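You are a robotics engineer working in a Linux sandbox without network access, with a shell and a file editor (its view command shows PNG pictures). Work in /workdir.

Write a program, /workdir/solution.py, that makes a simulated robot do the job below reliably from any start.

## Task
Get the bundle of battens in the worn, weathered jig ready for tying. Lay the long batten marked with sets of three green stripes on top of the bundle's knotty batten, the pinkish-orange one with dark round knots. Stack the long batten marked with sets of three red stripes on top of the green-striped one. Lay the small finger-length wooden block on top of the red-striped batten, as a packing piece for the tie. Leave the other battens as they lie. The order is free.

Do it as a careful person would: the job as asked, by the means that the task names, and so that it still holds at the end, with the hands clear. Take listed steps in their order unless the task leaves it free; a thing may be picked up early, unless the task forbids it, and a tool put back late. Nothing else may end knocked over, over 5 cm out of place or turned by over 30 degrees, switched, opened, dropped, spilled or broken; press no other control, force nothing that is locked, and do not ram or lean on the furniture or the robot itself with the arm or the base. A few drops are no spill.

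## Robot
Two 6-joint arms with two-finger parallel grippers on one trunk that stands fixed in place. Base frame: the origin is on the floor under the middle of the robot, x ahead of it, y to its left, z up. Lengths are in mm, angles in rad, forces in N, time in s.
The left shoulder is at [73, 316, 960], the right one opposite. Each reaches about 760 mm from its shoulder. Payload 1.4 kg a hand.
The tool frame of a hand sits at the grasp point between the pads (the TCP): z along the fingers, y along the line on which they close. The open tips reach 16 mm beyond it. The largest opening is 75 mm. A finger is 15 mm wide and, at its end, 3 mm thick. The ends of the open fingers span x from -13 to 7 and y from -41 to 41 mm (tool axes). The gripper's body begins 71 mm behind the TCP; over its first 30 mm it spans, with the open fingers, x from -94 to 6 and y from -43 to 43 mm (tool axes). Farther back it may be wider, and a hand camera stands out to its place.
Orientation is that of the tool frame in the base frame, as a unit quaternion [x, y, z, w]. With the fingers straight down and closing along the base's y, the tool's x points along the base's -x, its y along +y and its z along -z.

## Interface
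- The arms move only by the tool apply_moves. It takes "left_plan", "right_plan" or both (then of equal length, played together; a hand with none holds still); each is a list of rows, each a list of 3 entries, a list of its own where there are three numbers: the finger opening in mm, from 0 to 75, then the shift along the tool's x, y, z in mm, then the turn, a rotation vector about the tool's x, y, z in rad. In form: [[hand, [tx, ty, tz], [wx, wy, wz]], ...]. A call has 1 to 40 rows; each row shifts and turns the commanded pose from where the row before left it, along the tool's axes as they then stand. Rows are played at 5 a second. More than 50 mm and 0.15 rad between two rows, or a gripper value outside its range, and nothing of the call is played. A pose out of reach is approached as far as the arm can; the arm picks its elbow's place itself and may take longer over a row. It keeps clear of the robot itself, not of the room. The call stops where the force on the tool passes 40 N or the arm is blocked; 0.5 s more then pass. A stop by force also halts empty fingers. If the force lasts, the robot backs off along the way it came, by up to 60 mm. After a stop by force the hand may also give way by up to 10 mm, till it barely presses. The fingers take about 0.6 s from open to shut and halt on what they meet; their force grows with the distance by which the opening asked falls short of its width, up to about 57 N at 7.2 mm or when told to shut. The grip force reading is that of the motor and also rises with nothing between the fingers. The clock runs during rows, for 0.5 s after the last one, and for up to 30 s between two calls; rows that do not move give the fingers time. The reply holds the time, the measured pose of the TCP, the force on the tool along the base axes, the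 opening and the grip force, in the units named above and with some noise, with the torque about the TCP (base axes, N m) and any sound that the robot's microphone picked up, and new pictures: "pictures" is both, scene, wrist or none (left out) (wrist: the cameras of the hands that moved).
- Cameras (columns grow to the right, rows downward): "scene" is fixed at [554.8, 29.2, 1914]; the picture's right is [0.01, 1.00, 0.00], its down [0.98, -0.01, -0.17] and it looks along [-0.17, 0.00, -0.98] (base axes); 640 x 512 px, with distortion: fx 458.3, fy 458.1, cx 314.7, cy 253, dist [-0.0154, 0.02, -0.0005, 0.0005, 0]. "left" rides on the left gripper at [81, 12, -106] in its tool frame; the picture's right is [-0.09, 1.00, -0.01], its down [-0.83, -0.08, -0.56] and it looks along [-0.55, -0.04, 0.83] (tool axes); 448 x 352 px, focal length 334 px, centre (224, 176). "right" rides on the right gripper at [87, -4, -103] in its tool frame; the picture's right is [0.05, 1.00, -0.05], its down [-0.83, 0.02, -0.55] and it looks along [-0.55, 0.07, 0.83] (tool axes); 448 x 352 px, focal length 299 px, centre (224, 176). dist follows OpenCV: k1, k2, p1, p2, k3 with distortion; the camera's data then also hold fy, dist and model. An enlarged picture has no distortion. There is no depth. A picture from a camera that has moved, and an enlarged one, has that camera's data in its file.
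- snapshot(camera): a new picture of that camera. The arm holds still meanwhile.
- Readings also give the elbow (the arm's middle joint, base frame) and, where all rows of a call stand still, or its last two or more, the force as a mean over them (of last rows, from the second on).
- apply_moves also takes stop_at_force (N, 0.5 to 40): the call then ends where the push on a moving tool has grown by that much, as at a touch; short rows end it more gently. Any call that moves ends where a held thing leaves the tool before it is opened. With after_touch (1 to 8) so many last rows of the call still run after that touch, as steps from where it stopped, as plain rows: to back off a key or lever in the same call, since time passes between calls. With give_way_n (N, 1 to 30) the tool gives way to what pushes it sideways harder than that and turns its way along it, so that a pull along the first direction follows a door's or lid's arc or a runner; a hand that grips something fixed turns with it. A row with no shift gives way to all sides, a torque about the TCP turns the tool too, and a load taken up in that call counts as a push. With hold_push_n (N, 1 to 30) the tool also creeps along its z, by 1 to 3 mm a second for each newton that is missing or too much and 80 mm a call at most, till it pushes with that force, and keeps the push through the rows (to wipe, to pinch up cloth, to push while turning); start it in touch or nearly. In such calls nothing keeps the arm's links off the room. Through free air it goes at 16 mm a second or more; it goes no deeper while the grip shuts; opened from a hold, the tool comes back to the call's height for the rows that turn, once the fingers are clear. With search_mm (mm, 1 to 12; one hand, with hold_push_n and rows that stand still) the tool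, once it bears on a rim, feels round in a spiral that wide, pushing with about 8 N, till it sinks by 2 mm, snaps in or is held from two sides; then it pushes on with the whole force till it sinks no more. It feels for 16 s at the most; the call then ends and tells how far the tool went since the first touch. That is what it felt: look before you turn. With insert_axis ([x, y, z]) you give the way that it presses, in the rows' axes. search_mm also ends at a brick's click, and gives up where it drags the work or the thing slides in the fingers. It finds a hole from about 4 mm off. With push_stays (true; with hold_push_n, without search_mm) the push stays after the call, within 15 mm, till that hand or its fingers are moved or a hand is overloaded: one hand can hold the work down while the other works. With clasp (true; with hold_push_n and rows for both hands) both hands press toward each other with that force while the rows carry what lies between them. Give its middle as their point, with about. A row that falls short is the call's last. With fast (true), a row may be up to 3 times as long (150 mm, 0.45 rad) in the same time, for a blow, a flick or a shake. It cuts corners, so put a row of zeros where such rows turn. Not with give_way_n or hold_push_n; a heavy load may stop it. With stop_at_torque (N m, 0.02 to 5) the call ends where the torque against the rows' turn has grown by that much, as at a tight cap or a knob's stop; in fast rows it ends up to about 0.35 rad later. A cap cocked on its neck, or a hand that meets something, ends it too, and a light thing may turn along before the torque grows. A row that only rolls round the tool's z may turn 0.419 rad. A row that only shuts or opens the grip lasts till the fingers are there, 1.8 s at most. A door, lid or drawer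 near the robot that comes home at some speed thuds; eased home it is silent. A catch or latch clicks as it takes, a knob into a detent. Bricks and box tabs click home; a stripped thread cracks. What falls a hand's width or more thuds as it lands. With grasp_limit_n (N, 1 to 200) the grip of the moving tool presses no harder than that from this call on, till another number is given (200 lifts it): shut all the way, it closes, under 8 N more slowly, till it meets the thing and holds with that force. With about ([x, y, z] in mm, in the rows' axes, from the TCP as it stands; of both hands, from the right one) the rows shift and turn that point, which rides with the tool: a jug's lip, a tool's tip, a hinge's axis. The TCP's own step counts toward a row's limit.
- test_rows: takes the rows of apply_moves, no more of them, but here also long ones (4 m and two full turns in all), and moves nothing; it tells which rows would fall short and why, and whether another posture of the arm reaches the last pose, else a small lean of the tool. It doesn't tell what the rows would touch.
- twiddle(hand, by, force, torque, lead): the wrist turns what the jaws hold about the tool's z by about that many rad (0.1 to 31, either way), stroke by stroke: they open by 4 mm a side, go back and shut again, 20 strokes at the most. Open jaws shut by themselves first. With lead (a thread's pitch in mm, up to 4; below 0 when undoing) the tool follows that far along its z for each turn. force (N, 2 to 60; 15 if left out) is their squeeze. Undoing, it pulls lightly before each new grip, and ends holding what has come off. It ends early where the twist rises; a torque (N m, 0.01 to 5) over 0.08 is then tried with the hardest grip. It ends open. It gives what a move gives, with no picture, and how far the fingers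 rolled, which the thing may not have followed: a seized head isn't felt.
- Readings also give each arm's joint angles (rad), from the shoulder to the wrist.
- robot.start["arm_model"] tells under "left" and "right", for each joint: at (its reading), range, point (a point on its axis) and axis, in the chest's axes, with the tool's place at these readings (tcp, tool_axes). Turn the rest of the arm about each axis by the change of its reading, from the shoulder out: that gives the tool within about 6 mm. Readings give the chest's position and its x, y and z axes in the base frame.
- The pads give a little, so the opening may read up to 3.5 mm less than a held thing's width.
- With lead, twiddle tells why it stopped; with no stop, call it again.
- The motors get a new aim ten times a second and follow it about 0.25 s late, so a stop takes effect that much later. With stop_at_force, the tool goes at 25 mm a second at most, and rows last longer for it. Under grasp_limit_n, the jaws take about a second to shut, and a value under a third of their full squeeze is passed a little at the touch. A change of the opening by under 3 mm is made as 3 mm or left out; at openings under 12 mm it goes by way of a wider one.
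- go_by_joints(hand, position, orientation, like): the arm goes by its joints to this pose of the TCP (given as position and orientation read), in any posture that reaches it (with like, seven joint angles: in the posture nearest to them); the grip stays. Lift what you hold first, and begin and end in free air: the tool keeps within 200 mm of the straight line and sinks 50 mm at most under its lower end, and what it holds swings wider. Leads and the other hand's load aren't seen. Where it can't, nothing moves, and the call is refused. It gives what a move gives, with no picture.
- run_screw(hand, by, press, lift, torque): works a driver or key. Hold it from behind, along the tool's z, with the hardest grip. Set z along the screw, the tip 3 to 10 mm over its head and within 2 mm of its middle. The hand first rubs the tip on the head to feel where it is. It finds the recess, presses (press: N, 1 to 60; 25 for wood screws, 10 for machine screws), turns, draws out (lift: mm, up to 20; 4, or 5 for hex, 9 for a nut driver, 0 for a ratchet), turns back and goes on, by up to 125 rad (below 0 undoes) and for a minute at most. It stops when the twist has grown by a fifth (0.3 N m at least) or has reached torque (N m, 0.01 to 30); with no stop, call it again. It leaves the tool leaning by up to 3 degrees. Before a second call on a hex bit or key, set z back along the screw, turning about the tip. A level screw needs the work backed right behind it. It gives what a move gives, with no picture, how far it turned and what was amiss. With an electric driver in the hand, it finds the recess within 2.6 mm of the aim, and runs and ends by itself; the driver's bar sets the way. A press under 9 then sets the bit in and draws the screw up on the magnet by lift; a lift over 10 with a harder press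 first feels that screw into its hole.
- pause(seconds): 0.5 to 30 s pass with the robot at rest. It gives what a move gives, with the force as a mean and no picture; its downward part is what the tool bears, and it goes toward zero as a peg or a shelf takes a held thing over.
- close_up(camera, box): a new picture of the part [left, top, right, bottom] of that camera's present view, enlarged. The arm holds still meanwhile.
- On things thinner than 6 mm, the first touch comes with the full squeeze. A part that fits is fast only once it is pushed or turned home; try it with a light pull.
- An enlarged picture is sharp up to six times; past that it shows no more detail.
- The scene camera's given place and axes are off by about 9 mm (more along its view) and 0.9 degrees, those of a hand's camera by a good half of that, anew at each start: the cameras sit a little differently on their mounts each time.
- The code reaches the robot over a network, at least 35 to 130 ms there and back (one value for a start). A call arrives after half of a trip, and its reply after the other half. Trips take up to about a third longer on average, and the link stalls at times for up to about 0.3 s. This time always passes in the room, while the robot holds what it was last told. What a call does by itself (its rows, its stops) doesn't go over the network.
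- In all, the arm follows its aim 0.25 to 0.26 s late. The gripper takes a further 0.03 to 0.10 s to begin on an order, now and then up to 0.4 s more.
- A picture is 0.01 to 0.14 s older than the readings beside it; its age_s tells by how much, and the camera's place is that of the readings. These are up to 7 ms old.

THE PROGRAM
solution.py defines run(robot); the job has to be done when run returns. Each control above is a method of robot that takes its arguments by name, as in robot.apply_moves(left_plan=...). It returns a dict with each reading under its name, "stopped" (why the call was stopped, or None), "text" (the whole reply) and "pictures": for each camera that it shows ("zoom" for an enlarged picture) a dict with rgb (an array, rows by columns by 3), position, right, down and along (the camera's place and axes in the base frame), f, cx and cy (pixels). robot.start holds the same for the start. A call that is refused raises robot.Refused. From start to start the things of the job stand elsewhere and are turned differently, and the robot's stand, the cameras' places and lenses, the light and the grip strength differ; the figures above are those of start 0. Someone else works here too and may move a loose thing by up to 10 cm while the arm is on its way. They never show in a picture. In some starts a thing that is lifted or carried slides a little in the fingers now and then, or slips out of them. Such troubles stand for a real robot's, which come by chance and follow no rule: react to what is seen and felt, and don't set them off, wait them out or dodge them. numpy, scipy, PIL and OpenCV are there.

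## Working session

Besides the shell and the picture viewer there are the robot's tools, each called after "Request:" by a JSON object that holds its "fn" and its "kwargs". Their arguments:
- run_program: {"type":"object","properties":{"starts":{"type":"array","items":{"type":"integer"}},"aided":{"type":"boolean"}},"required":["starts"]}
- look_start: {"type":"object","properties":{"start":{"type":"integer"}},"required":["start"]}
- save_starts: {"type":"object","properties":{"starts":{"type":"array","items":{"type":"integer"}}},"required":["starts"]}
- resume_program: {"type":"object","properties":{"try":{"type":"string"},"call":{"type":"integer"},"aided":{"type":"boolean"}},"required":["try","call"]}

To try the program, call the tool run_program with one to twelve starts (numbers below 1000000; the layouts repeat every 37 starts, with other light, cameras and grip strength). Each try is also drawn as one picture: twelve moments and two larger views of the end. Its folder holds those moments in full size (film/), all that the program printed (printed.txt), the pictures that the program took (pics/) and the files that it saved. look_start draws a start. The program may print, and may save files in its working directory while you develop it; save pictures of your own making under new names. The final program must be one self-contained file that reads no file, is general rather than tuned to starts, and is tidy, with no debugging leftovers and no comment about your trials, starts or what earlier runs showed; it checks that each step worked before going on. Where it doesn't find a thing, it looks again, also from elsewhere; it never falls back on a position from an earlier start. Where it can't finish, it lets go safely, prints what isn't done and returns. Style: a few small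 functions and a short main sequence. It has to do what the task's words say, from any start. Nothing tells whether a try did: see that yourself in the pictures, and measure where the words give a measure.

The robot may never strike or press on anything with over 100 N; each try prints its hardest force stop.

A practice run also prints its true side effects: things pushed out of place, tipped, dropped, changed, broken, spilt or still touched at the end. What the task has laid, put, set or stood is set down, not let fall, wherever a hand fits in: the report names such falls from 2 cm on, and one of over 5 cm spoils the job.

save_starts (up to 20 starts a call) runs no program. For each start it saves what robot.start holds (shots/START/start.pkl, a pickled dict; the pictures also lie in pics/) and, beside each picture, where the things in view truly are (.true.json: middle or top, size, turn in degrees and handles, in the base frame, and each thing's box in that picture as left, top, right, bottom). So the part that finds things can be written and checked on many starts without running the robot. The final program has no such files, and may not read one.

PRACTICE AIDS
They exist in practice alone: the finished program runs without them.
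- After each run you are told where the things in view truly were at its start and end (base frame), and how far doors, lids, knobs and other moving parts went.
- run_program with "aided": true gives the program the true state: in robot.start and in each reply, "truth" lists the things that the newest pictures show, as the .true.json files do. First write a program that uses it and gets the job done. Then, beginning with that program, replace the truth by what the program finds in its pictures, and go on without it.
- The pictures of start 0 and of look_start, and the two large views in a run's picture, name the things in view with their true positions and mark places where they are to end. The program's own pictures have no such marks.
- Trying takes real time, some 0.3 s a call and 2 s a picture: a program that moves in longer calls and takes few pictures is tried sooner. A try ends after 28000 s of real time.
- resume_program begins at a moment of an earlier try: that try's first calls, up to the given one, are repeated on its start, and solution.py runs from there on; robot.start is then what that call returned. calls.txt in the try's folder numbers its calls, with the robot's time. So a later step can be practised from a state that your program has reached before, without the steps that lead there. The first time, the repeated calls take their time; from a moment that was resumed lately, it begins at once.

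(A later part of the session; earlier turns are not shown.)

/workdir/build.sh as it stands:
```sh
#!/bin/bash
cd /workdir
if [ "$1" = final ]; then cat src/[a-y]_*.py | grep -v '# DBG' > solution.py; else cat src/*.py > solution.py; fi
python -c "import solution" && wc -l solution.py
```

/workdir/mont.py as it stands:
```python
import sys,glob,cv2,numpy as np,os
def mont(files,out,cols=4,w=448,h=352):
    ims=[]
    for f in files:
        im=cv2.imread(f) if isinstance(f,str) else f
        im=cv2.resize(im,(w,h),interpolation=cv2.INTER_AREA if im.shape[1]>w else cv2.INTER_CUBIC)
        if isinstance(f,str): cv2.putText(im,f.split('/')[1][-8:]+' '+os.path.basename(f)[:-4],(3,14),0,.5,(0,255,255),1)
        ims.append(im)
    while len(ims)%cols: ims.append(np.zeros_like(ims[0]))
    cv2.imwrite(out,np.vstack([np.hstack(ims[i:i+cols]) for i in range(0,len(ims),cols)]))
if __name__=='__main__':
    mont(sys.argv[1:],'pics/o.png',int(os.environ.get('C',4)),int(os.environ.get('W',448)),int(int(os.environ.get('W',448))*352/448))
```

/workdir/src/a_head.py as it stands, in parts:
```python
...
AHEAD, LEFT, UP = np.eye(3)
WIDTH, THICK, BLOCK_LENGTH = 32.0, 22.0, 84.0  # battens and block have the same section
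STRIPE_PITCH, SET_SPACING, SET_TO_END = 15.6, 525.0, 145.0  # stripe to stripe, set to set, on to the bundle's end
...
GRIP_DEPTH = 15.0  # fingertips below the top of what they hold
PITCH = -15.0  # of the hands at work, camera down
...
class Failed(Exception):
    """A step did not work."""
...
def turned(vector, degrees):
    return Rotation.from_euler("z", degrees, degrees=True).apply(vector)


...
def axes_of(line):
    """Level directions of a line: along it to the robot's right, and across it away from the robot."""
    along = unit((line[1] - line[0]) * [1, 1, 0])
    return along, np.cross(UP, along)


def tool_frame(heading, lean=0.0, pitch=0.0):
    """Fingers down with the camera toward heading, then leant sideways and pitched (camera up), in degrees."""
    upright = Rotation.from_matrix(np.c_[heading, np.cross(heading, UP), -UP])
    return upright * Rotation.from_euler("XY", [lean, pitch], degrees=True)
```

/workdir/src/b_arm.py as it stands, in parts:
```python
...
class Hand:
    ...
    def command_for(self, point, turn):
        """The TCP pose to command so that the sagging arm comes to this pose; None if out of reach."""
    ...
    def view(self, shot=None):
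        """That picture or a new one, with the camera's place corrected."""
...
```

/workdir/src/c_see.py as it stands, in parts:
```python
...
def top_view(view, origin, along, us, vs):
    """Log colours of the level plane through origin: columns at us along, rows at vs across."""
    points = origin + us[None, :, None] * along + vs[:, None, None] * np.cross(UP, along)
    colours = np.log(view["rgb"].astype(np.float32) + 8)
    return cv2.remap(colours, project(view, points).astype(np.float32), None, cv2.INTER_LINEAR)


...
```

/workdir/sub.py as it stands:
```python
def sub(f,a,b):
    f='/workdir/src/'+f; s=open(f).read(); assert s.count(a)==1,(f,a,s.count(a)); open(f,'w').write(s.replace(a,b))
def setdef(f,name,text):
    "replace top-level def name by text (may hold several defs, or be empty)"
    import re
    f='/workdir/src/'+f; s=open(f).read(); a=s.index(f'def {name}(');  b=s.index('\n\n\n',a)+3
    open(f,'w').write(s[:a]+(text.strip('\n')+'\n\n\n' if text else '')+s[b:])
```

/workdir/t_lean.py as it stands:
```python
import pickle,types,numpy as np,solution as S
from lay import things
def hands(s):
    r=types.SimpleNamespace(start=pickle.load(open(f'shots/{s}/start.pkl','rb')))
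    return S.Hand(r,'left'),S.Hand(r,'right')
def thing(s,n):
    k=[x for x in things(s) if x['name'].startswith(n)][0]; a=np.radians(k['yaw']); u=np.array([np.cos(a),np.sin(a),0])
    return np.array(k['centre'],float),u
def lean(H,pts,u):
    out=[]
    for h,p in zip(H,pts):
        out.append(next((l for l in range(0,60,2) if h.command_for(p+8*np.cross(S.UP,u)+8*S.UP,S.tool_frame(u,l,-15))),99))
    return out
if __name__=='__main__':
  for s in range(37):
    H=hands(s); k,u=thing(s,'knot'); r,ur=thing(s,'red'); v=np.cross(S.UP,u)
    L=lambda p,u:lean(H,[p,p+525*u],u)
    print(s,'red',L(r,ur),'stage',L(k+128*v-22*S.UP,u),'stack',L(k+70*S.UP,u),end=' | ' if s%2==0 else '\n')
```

View /workdir/pics/o.png

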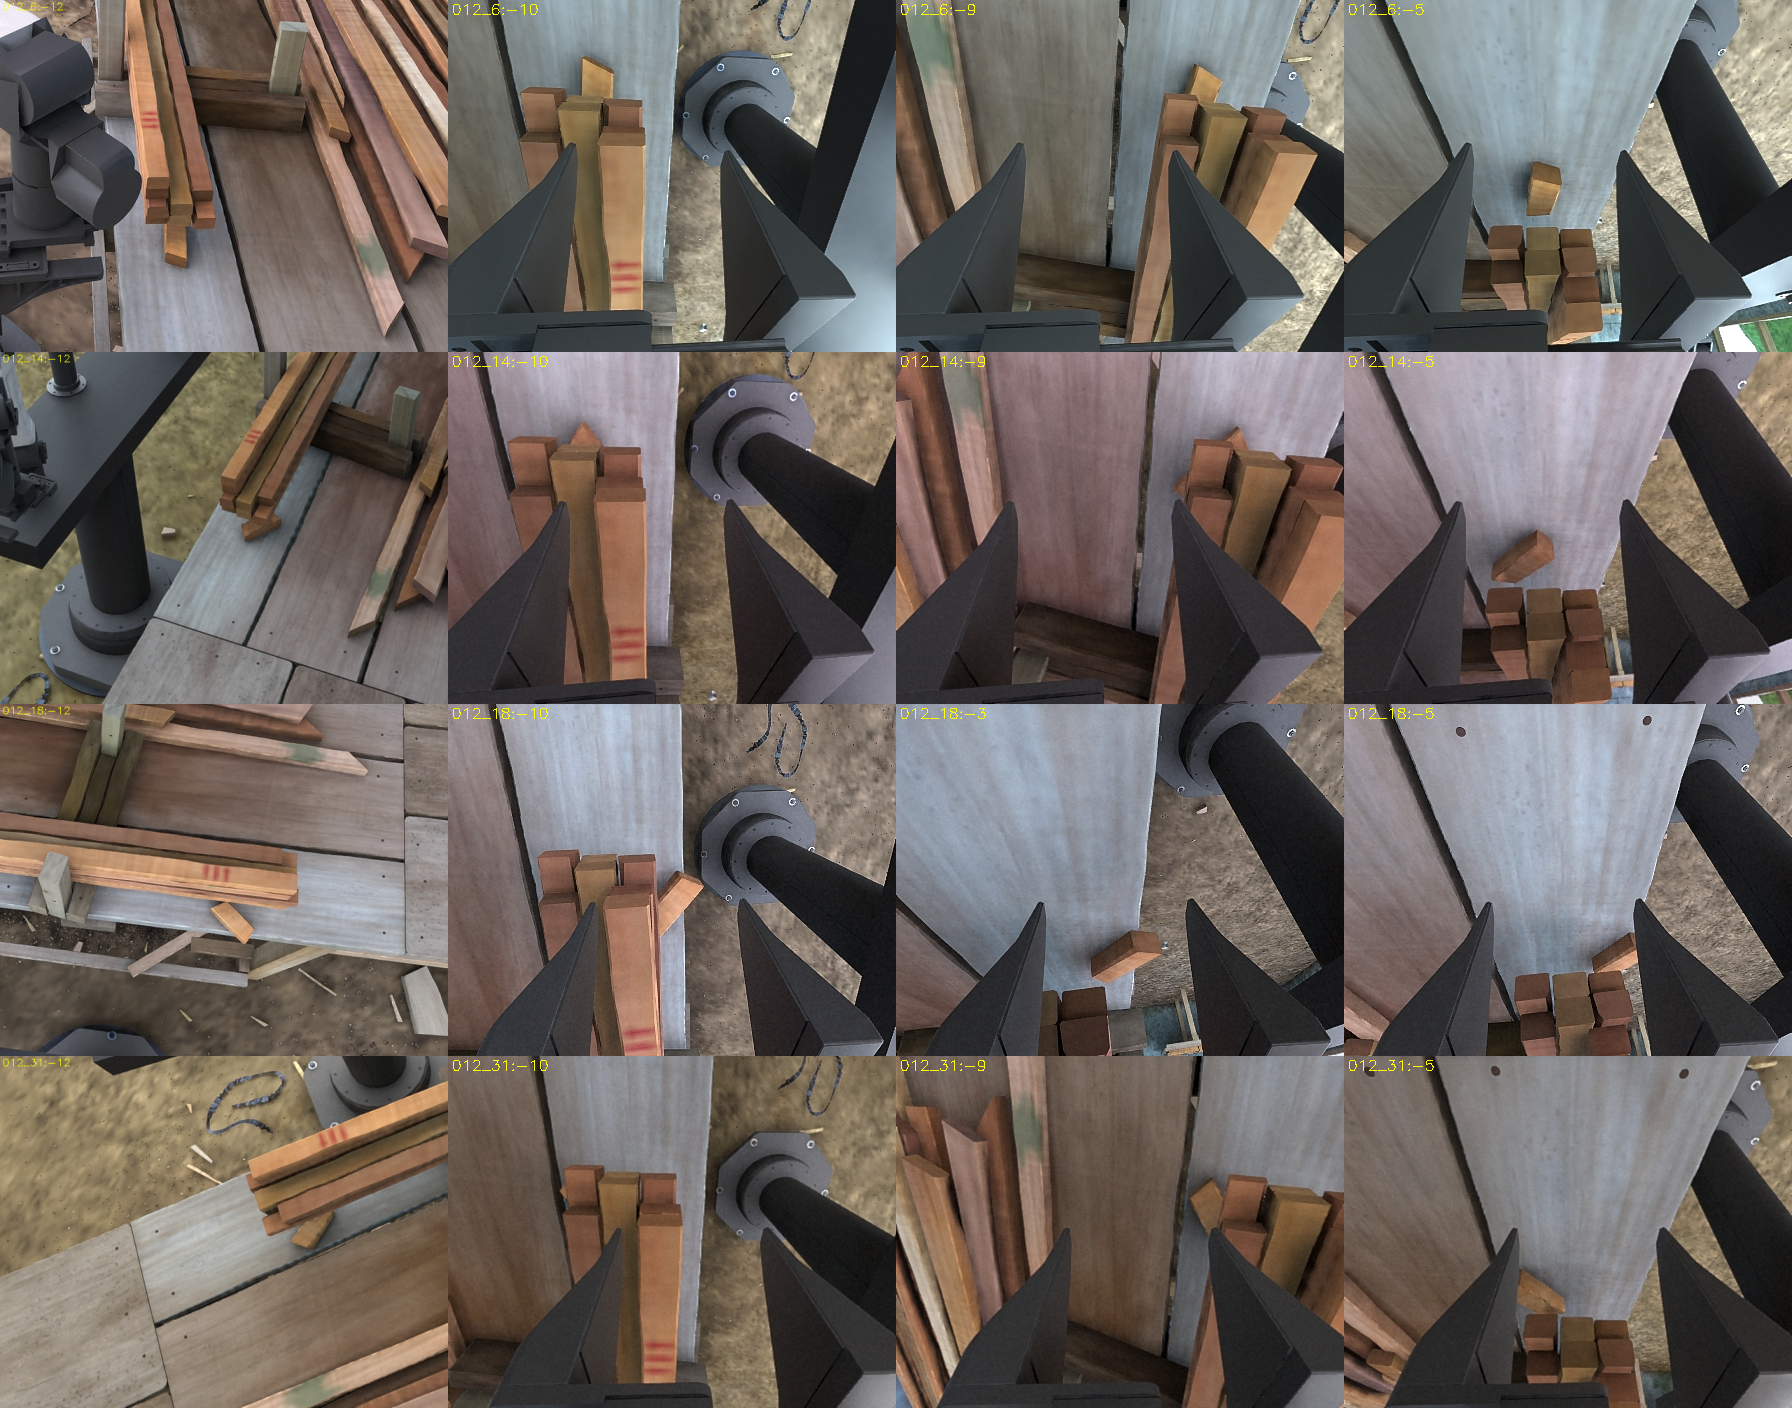

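```bash
cd /workdir && cat > tb0.py <<'E'
import pickle,cv2,numpy as np
from mont import mont
ims=[]
for r,k in (('012_26',-12),('012_26',-9),('015_28',-12),('015_28',-9),('015_2',-9),('015_27',-8)):
    V=pickle.load(open(f'runs/{r.replace("_","_start")}/views.pkl','rb')); im=V[k]['rgb']
    L=np.log(cv2.GaussianBlur(im.astype(np.float32),(0,0),1)+8); f=cv2.GaussianBlur(im.astype(np.float32),(0,0),1)
    ims.append(im[...,::-1].copy())
    for m in ((L[...,0]-L[...,2])/1.2,(f[...,0]-f[...,2])/130):
        ims.append(cv2.applyColorMap(np.uint8(np.clip(m*220+30,0,255)),cv2.COLORMAP_TURBO))
mont(ims,'pics/o.png',6,300,236)
E
python tb0.py
```

```text
(no output)
```

View /workdir/pics/o.png

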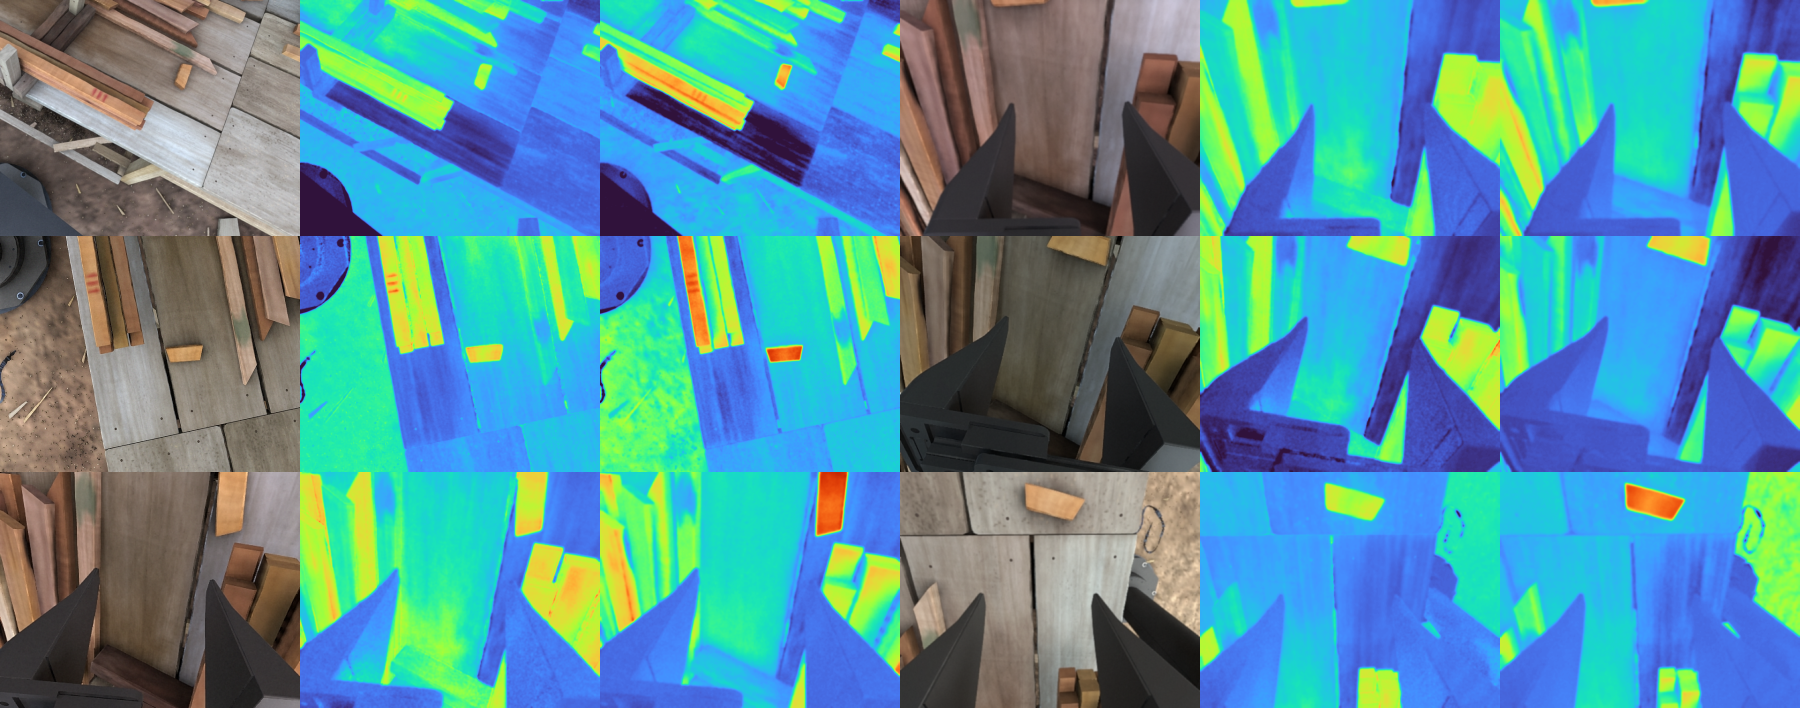

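```bash
cd /workdir && cat > src/e_block.py <<'E'
# ---------------------------------------------------------------- block

class Jig:
    """The bundle as the right hand measures it. Local axes: along, across and up from the bench under its end."""

    BOXES = np.array([[[-900, -17, 60], [2, 83, 104]], [[-900, -17, 104], [-10, 17, 148]]])  # bundle, new layers

    def __init__(self, knotty):
        self.along, self.across = axes_of(knotty)
        self.axes = np.array([self.along, self.across, UP])
        self.origin = knotty[1] + SET_TO_END * self.along - self.BOXES[0, 1, 2] * UP

    def at(self, local):
        return self.origin + local @ self.axes

    def local(self, points):
        return (points - self.origin) @ self.axes.T

    def clearance(self, points):
        local = self.local(points)
        return min(np.linalg.norm(local - local.clip(low, high), axis=-1).min() for low, high in self.BOXES)

    def hides(self, points, eye):
        """Whether the bundle is in the way from the eye to each of the points, or nearly."""
        eye, rays = self.local(eye), (points - eye) @ self.axes.T
        crossings = np.sort((self.BOXES + [[-5], [5]] - eye) / (rays[..., None, None, :] + 1e-9), axis=-2)
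        return (crossings[..., 0, :].max(-1) < crossings[..., 1, :].min(-1)).any(-1)


def find_block(view, jig):
    """Middle on the bench, direction and length of the sharpest wood-coloured patch that may be (part of) the block."""
    us, vs = np.arange(-240, 560.0), np.arange(-110, 340.0)
    grid = np.stack(np.broadcast_arrays(us, vs[:, None], 0), -1)
    faces = []
    for level in (0, THICK):  # the block fills its footprint on the level of both its bottom and its top
        colours = np.logaddexp(top_view(view, jig.origin + level * UP, jig.along, us, vs), 3.5)
        wood = colours[..., 0] - colours[..., 2]
        faces.append(np.where(jig.hides(jig.at(grid) + level * UP, view["position"]), np.median(wood), wood))
    wood = cv2.GaussianBlur(np.minimum(*faces), (0, 0), 2)
    slope = np.hypot(*np.gradient(wood))
    best, found = 1.0, None
    for level in np.arange(0.1, wood.max(), 0.04):
        for outline in cv2.findContours(np.uint8(wood > level), cv2.RETR_EXTERNAL, cv2.CHAIN_APPROX_NONE)[0]:
            (column, row), size, angle = cv2.minAreaRect(outline)
            score = np.percentile(slope[outline[:, 0, 1], outline[:, 0, 0]], 25) * 2 * sum(size)
            if score > best and 18 < min(size) < WIDTH + 12 and max(size) < BLOCK_LENGTH + 18:
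                direction = turned(jig.along, angle + 90 * (size[1] > size[0]))
                best, found = score, (jig.at([us[0] + column, vs[0] + row, 0]), direction, max(size), min(size), score)
    return found


E
./build.sh && cat > tb1.py <<'E'
import pickle,numpy as np,solution as S,time,glob
from t_lean import thing
for r in ['012_%d'%s for s in (5,6,14,18,26,31)]+['015_%d'%s for s in (2,21,22,27,28,35)]:
    V=pickle.load(open(f'runs/{r.replace("_","_start")}/views.pkl','rb')); s=int(r[4:])
    jig=S.Jig(V[-13]['knotty']); b,bu=thing(s,'short'); k,ku=thing(s,'knot'); kv=np.cross(S.UP,ku)
    t=np.array([(b-k)@ku-657,(b-k)@kv,np.degrees(np.arctan2(bu@kv,bu@ku))])
    print(r,t.round(),end=' ')
    for i,v in enumerate(V[-12:-1]):
        t0=time.time(); f=S.find_block(v,jig)
        if f:
            l=jig.local(f[0]); a=np.degrees(np.arctan2(f[1]@jig.across,f[1]@jig.along))
            print(f'|{i}: {l[0]-t[0]:.0f},{l[1]-t[1]:.0f},{(a-t[2]+90)%180-90:.0f} {f[2]:.0f}x{f[3]:.0f} s{f[4]:.0f}',end=' ')
    print()
print(time.time()-t0)
E
python tb1.py
```

```text
669 solution.py
012_5 [-25.  78. 115.] |0: 8,-13,2 80x27 s14 |3: -4,25,2 48x30 s10 |4: 3,5,0 77x29 s12 |5: 117,232,29 83x37 s2 |6: 7,-3,-12 68x27 s10 |7: -5,1,2 83x28 s12 |8: -6,-2,2 79x30 s12 |10: -6,1,2 86x28 s12 
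012_6 [-21.  33. 175.] |0: 22,-16,0 51x32 s14 |3: 31,-1,-85 28x22 s8 |4: 24,-1,5 59x25 s10 |5: 24,-1,5 59x25 s10 |6: 21,-7,3 57x32 s13 |7: 12,-5,-1 75x30 s16 |8: 11,-3,0 75x29 s17 |10: 9,3,5 60x22 s10 
012_14 [-39.  50. 143.] |4: 60,-135,85 94x37 s9 |5: 60,-135,85 94x37 s9 |6: 20,-8,-8 40x29 s8 |7: 3,3,-2 80x28 s12 |8: 0,1,-1 82x28 s12 |10: -3,3,-1 75x27 s11 
012_18 [-81. -35. -39.] |0: 8,-6,-7 83x32 s13 |2: 7,-8,3 59x31 s8 |4: 99,-23,54 101x24 s5 |6: 32,-11,3 62x28 s7 |7: 37,-4,6 65x32 s10 |8: 20,11,55 65x37 s11 |9: 33,-8,6 72x22 s7 |10: 62,9,7 36x20 s2 
012_26 [ 55. 228.  94.] |0: 8,-12,-1 81x34 s10 |2: -7,-301,31 71x36 s2 |4: 19,4,-1 82x32 s9 |5: 41,-2,10 74x30 s6 |6: 17,-6,-0 73x32 s8 |7: 7,-30,59 39x21 s5 |10: -2,-4,4 70x32 s8 
012_31 [-57.  77.  36.] |0: -12,16,3 74x41 s11 |3: 18,23,-38 55x27 s11 |4: 15,23,-36 57x28 s9 |5: 15,22,-36 53x27 s9 |7: 12,11,-0 52x29 s9 |8: -2,3,-2 59x30 s10 |9: 16,16,-2 39x30 s4 |10: -0,7,0 64x30 s11 
015_2 [  40.   99. -170.] |0: 21,-6,-2 81x32 s14 |2: -11,-12,3 55x33 s12 |3: 0,-7,1 73x34 s17 |4: 5,-12,4 82x34 s15 |5: 5,-12,4 81x33 s15 |6: -1,-18,1 76x32 s15 |7: -5,-21,-20 76x29 s15 |8: 0,-7,2 80x34 s10 |9: -6,-12,1 67x29 s12 |10: 0,-8,2 81x33 s17 
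015_21 [ 94.  59. 143.] |0: 2,-24,-1 83x34 s16 |3: -9,9,0 53x33 s12 |4: 18,-14,-1 37x30 s9 |6: 0,-2,-1 81x31 s16 |7: 1,-1,-2 80x30 s16 |8: -2,-1,-1 81x29 s16 |10: -3,-1,-2 82x29 s17 
015_22 [ -45.  -34. -172.] |0: -7,5,-8 78x29 s17 |2: 6,-11,1 75x20 s6 |4: 152,342,-48 69x23 s2 |6: 5,-3,13 77x28 s9 |7: 104,-48,37 88x23 s9 |8: 3,0,3 67x33 s15 |9: -3,-2,-0 82x33 s12 
015_27 [265.  86.  77.] |0: -6,51,3 82x34 s12 |3: -203,-127,-57 75x26 s6 |4: 2,25,1 82x33 s13 |5: 11,18,0 73x29 s10 |6: 2,12,2 81x33 s13 |7: -107,-172,-41 83x23 s8 |9: -331,45,73 98x20 s3 
015_28 [ 52. 172. -95.] |0: -11,23,0 82x32 s13 |3: -3,-3,5 82x32 s14 |4: 0,-1,1 82x32 s11 |5: 0,-1,1 82x32 s11 |6: 10,6,1 55x30 s9 |7: 7,-9,-1 77x29 s11 |8: 3,-23,0 49x28 s8 |10: 1,-6,-2 78x29 s12 
015_35 [-75.  -6. 139.] |0: 12,-16,1 70x35 s16 |4: 103,-85,90 76x29 s7 |5: 103,-85,90 75x29 s7 |6: 24,-31,49 41x19 s4 |7: 26,-20,-51 33x22 s5 |8: 9,-18,-4 48x37 s7 |9: 9,-12,-4 58x28 s8 
0.41715312004089355
```

```bash
cd /workdir && python - <<'E'
from sub import *
sub('e_block.py','np.arange(-110, 340.0)','np.arange(-170, 340.0)')
sub('e_block.py','''            if score > best and 18 < min(size) < WIDTH + 12 and max(size) < BLOCK_LENGTH + 18:
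''','''            if score > best and 18 < min(size) < WIDTH + 12 and max(size) < BLOCK_LENGTH + 14 and vs[0] + row > -68:
''')
sub('e_block.py','best, found = 1.0, None','best, found = 4.0, None')
open('src/e_block.py','a').write('''def gripper_points(opening):
    """Points on the outside of the fingers, the body and the camera, in tool axes from the fingertips."""
    points = []
    for back in range(0, 200, 6):
        side = opening / 2 + 3 + 0.15 * back if back < 87 else 45
        rear = np.interp(back, [0, 50, 70], [-5, -55, -94])
        points += itertools.product(np.linspace(rear, 6, 12), (-side, side), [-back])
        if back > 80:
            points += itertools.product((rear, 105 if back > 118 else 6), range(-30, 31, 10), [-back])
    return np.array(points)


def grasp_path(point, turn, jig):
    """The way to a grasp: down from over the stack's height, then along the fingers."""
    back = point - 90 * turn.apply(UP)
    return back + (165 - jig.local(back)[2]) * UP, back, point - 35 * turn.apply(UP), point


def plan_grasp(hand, jig, middle, direction, length):
    """The plainest grasp (point, turn, opening, is it plain) within reach that keeps clear of the bundle."""
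    grasps = []
    for skew, pitch, lean in itertools.product(range(-45, 46, 15), (-42, -30, PITCH, 0, 15, 30, 40), range(-20, 21, 10)):
        opening = min(56 + abs(skew), 75)
        body = gripper_points(opening)
        for sense, share in itertools.product((1, -1), (-1, -0.5, 0, 0.5, 1)):
            turn = tool_frame(turned(sense * direction, skew), lean, pitch)
            point = middle + share * (length / 2 - 15 - abs(skew) / 5) * direction + (THICK - GRIP_DEPTH) * UP
            room = jig.clearance(point + turn.apply(body))
            oddness = 2 * abs(share) + (skew / 20) ** 2 + (lean / 10) ** 2 + abs(pitch - PITCH) / 25
            if room > 2:
                grasps.append((oddness + max(14 - room, 0) / 2, point, turn, opening, oddness == 0, (skew, pitch, lean, sense, share, room)))
    for c, point, turn, opening, plain, dbg in sorted(grasps, key=lambda grasp: grasp[0]):
        path = grasp_path(point, turn, jig)
        body = turn.apply(gripper_points(opening))
        stops = np.linspace(path[:-1], path[1:], 5).reshape(-1, 1, 3)
        if jig.clearance(stops + body) > 2 and all(hand.command_for(p + 5 * jig.across, turn) for p in path):
            print('grasp', np.array(dbg), round(c, 1))  # DBG
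            return point, turn, opening, plain
    raise Failed("the hand cannot get at the block")


''')
E
./build.sh && cat > tb2.py <<'E'
import pickle,numpy as np,solution as S,time,sys
from t_lean import thing,hands
from multiprocessing import Pool
import io,contextlib
def one(s):
    b,bu=thing(s,'short'); k,ku=thing(s,'knot'); H=hands(s)
    top=k+11*S.UP
    jig=S.Jig(np.array([top-13*ku,top+512*ku])); l=jig.local(b); t=time.time(); o=io.StringIO()
    with contextlib.redirect_stdout(o):
        try: p,turn,_,_=S.plan_grasp(H[1],jig,jig.at(l*[1,1,0]),bu,82)
        except S.Failed: print('FAIL')
    return f"{s} {l.round()} x{b[0]:.0f} {o.getvalue().strip()} {time.time()-t:.0f}s"
if __name__=='__main__':
    print('\n'.join(' '.join(x.split()) for x in Pool(4).map(one,range(37))))
E
python tb2.py; nproc
```

```text
710 solution.py
0 [ 30. 162. 11.] x561 grasp [ 0. -15. 0. -1. 0. 28.3] 0.0 1s
1 [213. 138. 11.] x563 grasp [ 0. -30. 0. -1. 0. 169.6] 0.6 1s
2 [40. 99. 11.] x546 grasp [-15. 0. -10. 1. 0. 16.] 2.2 1s
3 [259. 92. 11.] x491 grasp [ 0. -15. -10. -1. 0. 110.9] 1.0 1s
4 [211. 94. 11.] x506 grasp [ 0. -15. 0. -1. 0. 124.3] 0.0 1s
5 [-25. 78. 11.] x495 FAIL 4s
6 [-21. 33. 11.] x417 grasp [ 0. 40. 0. 1. -0.5 17.6] 3.2 1s
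7 [273. 44. 11.] x516 grasp [ 0. -15. 0. 1. 0. 157.5] 0.0 1s
8 [61. 45. 11.] x464 grasp [ 0. -30. 0. 1. 0. 13.3] 0.9 1s
9 [133. -20. 11.] x382 grasp [ 0. -15. 0. -1. 0. 58.7] 0.0 1s
10 [303. 11. 11.] x502 grasp [ 0. -15. -10. 1. 0. 164.1] 1.0 1s
11 [144. -24. 11.] x376 grasp [ 0. -15. 0. -1. 0. 88.4] 0.0 1s
12 [80. 61. 11.] x443 grasp [ 0. -15. 0. -1. 0. 32.3] 0.0 1s
13 [177. -1. 11.] x383 grasp [ 0. -15. 0. -1. 0. 38.5] 0.0 1s
14 [-39. 50. 11.] x486 grasp [ 15. 40. -10. 1. -1. 8.5] 8.5 1s
15 [299. 15. 11.] x377 grasp [ 0. -15. 0. -1. 0. 212.4] 0.0 1s
16 [37. 94. 11.] x509 grasp [ 0. 0. 0. 1. 0. 14.4] 0.6 1s
17 [ 92. 101. 11.] x511 grasp [ 0. -15. 10. -1. 0. 21.7] 1.0 1s
18 [-81. -35. 11.] x426 grasp [ 0. -42. 20. 1. 1. 16.7] 7.1 2s
19 [110. 28. 11.] x471 grasp [ 0. -15. 0. -1. 0. 58.6] 0.0 1s
20 [180. 20. 11.] x473 grasp [ 0. -15. 0. 1. 0. 41.3] 0.0 1s
21 [94. 59. 11.] x542 grasp [ 0. -30. 0. -1. 0. 32.5] 0.6 1s
22 [-45. -34. 11.] x427 grasp [-15. 40. 0. 1. -1. 13.4] 5.1 1s
23 [223. 233. 11.] x640 grasp [ 0. -30. 0. 1. 0. 206.1] 0.6 1s
24 [383. 21. 11.] x361 grasp [ 0. -15. 0. 1. 0. 251.3] 0.0 1s
25 [257. 8. 11.] x332 grasp [ 0. -15. 0. 1. 0. 153.2] 0.0 1s
26 [ 55. 228. 11.] x711 grasp [ 0. -42. 0. -1. 0. 35.9] 1.1 1s
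27 [265. 86. 11.] x489 grasp [ 0. -15. 0. -1. 0. 204.2] 0.0 1s
28 [ 52. 172. 11.] x641 grasp [ 15. -30. 0. 1. 0. 24.] 1.2 1s
29 [ 17. 105. 11.] x504 grasp [ 0. 40. 0. -1. 0. 18.5] 2.2 1s
30 [114. 6. 11.] x421 grasp [ 0. -15. 0. 1. 0. 42.8] 0.0 1s
31 [-57. 77. 11.] x533 FAIL 2s
32 [145. 72. 11.] x494 grasp [ 15. -15. 0. -1. 0. 20.5] 0.6 1s
33 [154. 38. 11.] x491 grasp [ 0. -15. 0. 1. 0. 19.6] 0.0 1s
34 [ 39. -13. 11.] x445 grasp [ 0. -42. -10. 1. 0.5 14.1] 3.1 1s
35 [-75. -6. 11.] x418 FAIL 1s
36 [ 35. -20. 11.] x413 grasp [ 0. -42. 0. -1. 0. 18.9] 1.1 1s
2
```

```bash
cd /workdir && cat > tb3.py <<'E'
import pickle,numpy as np,solution as S,time,sys,itertools
from t_lean import thing,hands
from multiprocessing import Pool
def pts(opening):
    points = []
    for back in range(0, 200, 6):
        side = opening / 2 + 3 + 0.15 * back if back < 87 else 43
        rear = np.interp(back, [0, 50, 70], [-5, -55, -94])
        points += itertools.product(np.linspace(rear, 6, 8), (-side, side), [-back])
        if back > 80: points += itertools.product((rear, 6), (-20,0,20), [-back])
        if 124<back<160: points += itertools.product((78,103), (-20,0,20), [-back])
    return np.array(points)
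def one(s):
    b,bu=thing(s,'short'); k,ku=thing(s,'knot'); h=hands(s)[1]
    top=k+11*S.UP
    jig=S.Jig(np.array([top-13*ku,top+512*ku])); l=jig.local(b); m=jig.at(l*[1,1,0]); out=[f'== {s} {l.round()} {b.round()}']
    for skew in (0,10,-10,20,-20,30,-30,45,-45):
      G=[]; body=pts(min(48+abs(skew)*.6,75))
      for sense,pitch,lean in itertools.product((1,-1),(-45,-30,-15,0,15,30,42),range(-30,31,10)):
        turn=S.tool_frame(S.turned(sense*bu,skew),lean,pitch); B=turn.apply(body)
        for sh in (-28,28):
            p=m+sh*bu+7*S.UP; G.append((jig.clearance(p+B),p,turn,(sense,pitch,lean,sh)))
      G.sort(key=lambda g:-g[0])
      g=next((g for g in G if g[0]>1 and h.command_for(g[1],g[2])),None)
      if g: out.append(f' skew {skew} room {g[0]:.0f} {g[3]} path {[int(h.command_for(p,g[2]) is not None) for p in S.grasp_path(g[1],g[2],jig)]}')
    return '\n'.join(out)
if __name__=='__main__':
    print('\n'.join(Pool(2).map(one,(5,31,35,14,18,22))))
    h=hands(3)[1]; print(h.model['range'].round(2).tolist())
E
python tb3.py
```

```text
== 5 [-25.  78.  11.] [ 495. -254.  790.]
 skew 0 room 4 (-1, 0, -10, 28) path [0, 0, 0, 1]
 skew -10 room 10 (-1, 0, -20, 28) path [0, 0, 0, 1]
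 skew -20 room 13 (-1, 0, -30, 28) path [0, 0, 1, 1]
 skew -30 room 9 (-1, 0, -30, 28) path [0, 1, 1, 1]
 skew 45 room 6 (1, 42, -10, -28) path [1, 1, 1, 1]
 skew -45 room 5 (-1, 15, -30, 28) path [0, 0, 0, 1]
== 31 [-57.  77.  11.] [ 533. -157.  787.]
 skew 0 room 2 (-1, 30, -30, 28) path [0, 0, 1, 1]
 skew -10 room 19 (-1, 42, -30, 28) path [0, 0, 0, 1]
 skew -20 room 9 (-1, 42, -20, 28) path [0, 0, 1, 1]
 skew -30 room 12 (-1, 42, -10, 28) path [0, 1, 1, 1]
 skew -45 room 1 (-1, 42, -10, 28) path [1, 1, 1, 1]
== 35 [-75.  -6.  11.] [ 418. -215.  778.]
 skew 20 room 3 (1, 42, -30, -28) path [1, 0, 0, 1]
 skew 30 room 1 (1, 42, 30, -28) path [0, 1, 1, 1]
== 14 [-39.  50.  11.] [ 486. -172.  774.]
 skew 10 room 10 (1, 42, -30, -28) path [1, 1, 1, 1]
 skew 20 room 9 (1, 42, -30, -28) path [1, 1, 1, 1]
 skew 30 room 14 (1, 42, -10, -28) path [1, 1, 1, 1]
 skew 45 room 15 (1, 42, 10, -28) path [0, 0, 1, 1]
== 18 [-81. -35.  11.] [ 426. -171.  781.]
 skew 0 room 28 (1, -45, 30, 28) path [1, 0, 0, 1]
 skew 10 room 25 (1, -45, 30, 28) path [1, 0, 0, 1]
 skew -10 room 26 (1, -45, 30, 28) path [1, 0, 0, 1]
 skew 20 room 25 (-1, 42, -30, 28) path [1, 1, 1, 1]
 skew -20 room 26 (1, -45, 30, 28) path [1, 0, 1, 1]
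 skew 30 room 19 (-1, 42, -30, 28) path [1, 1, 1, 1]
 skew -30 room 27 (1, -45, 30, 28) path [1, 1, 1, 1]
 skew 45 room 13 (1, 42, 30, 28) path [1, 1, 1, 1]
 skew -45 room 22 (1, -45, 30, 28) path [1, 1, 1, 1]
== 22 [-45. -34.  11.] [ 427. -240.  788.]
 skew 0 room 14 (-1, 42, 30, 28) path [1, 1, 1, 1]
 skew 10 room 15 (-1, 42, 30, 28) path [1, 1, 1, 1]
 skew -10 room 20 (1, 42, 30, -28) path [0, 0, 0, 1]
 skew 20 room 16 (-1, 42, 30, 28) path [1, 1, 1, 1]
 skew -20 room 22 (1, 42, 30, -28) path [0, 0, 1, 1]
 skew 30 room 16 (-1, 42, 30, 28) path [1, 1, 1, 1]
 skew -30 room 27 (1, 42, 30, -28) path [0, 1, 1, 1]
 skew 45 room 19 (-1, 42, 0, 28) path [1, 1, 1, 1]
 skew -45 room 38 (1, 42, 30, -28) path [1, 1, 1, 1]
[[-2.58, 3.02], [-1.54, 2.06], [0.0, 0.0], [0.03, 3.05], [-1.54, 1.54], [0.03, 3.11], [-2.06, 2.06]]
```

```bash
cd /workdir && cat > tb4.py <<'E'
from tb3 import *
def one(s):
    b,bu=thing(s,'short'); k,ku=thing(s,'knot'); h=hands(s)[1]
    top=k+11*S.UP
    jig=S.Jig(np.array([top-13*ku,top+512*ku])); l=jig.local(b); m=jig.at(l*[1,1,0]); out=[f'== {s} {l.round()} {b.round()}']
    body=pts(0)
    for sh in (0,12,24):
      G=[]
      for head,pitch,lean in itertools.product(range(-210,31,15),(-45,-30,-15,0,15,30,45),range(-60,61,15)):
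        turn=S.tool_frame(S.turned(ku,head),lean,pitch); B=turn.apply(body)
        if B[:,2].min()<-18: continue
        for q in {-sh,sh}:
            p=m+q*bu+24*S.UP; G.append((jig.clearance(p+B),p,turn,(head,pitch,lean,q)))
      G.sort(key=lambda g:-g[0])
      for g in itertools.islice((g for g in G if g[0]>1 and h.command_for(g[1],g[2]) and h.command_for(g[1]+120*ku,g[2])),3):
        out.append(f' | room {g[0]:.0f} {g[3]}')
      out.append('\n')
    return ''.join(out)
if __name__=='__main__':
    print(''.join(Pool(2).map(one,(5,31,35,14,18,22,6))))
E
python tb4.py
```

```text
== 5 [-25.  78.  11.] [ 495. -254.  790.] | room 10 (-75, -45, -60, 0) | room 10 (-60, -45, -60, 0) | room 9 (-75, -30, -60, 0)
 | room 13 (-75, -45, -60, -12) | room 11 (-75, -30, -60, -12) | room 11 (-90, -15, -60, -12)
 | room 15 (-75, -45, -60, -24) | room 14 (-90, -15, -60, -24) | room 14 (-75, -30, -60, -24)
== 31 [-57.  77.  11.] [ 533. -157.  787.]
 | room 2 (-60, -45, -60, 12)
 | room 3 (-75, -45, -60, 24)
== 35 [-75.  -6.  11.] [ 418. -215.  778.] | room 16 (0, 15, 60, 0) | room 12 (15, 30, 45, 0) | room 10 (-15, 0, 60, 0)
 | room 17 (15, 30, 45, -12) | room 14 (-180, 15, -45, -12) | room 12 (-180, 30, -45, -12)
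 | room 23 (15, 30, 45, -24) | room 19 (-180, 30, -45, -24) | room 19 (0, 15, 45, -24)
== 14 [-39.  50.  11.] [ 486. -172.  774.] | room 2 (-75, -45, -60, 0)
 | room 7 (-75, -45, -60, -12) | room 5 (-90, -15, -60, -12) | room 5 (-120, 15, -60, -12)
 | room 13 (-75, -45, -60, -24) | room 11 (-90, -15, -60, -24) | room 11 (-120, 15, -60, -24)
== 18 [-81. -35.  11.] [ 426. -171.  781.] | room 36 (0, 15, 60, 0) | room 36 (-180, 15, -60, 0) | room 35 (0, -45, 60, 0)
 | room 41 (0, 15, 60, 12) | room 39 (-195, 30, -45, 12) | room 39 (15, 30, 45, 12)
 | room 46 (0, 15, 60, 24) | room 45 (-180, 0, -45, 24) | room 45 (0, 0, 45, 24)
== 22 [-45. -34.  11.] [ 427. -240.  788.] | room 35 (0, 15, 60, 0) | room 32 (-195, 30, -45, 0) | room 32 (15, 30, 45, 0)
 | room 36 (0, 15, 60, 12) | room 34 (-195, 30, -45, 12) | room 34 (15, 30, 45, 12)
 | room 37 (0, 15, 60, 24) | room 35 (-15, -45, 45, 24) | room 35 (-195, 30, -45, 24)
== 6 [-21.  33.  11.] [ 417. -297.  778.] | room 12 (-75, -45, -60, 0) | room 10 (-90, -15, -60, 0) | room 10 (-120, 15, -60, 0)
 | room 19 (-75, -45, -60, -12) | room 18 (-90, -15, -60, -12) | room 17 (-75, -30, -60, -12)
 | room 26 (-75, -45, -60, -24) | room 25 (-90, -15, -60, -24) | room 25 (-75, -30, -60, -24)
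```

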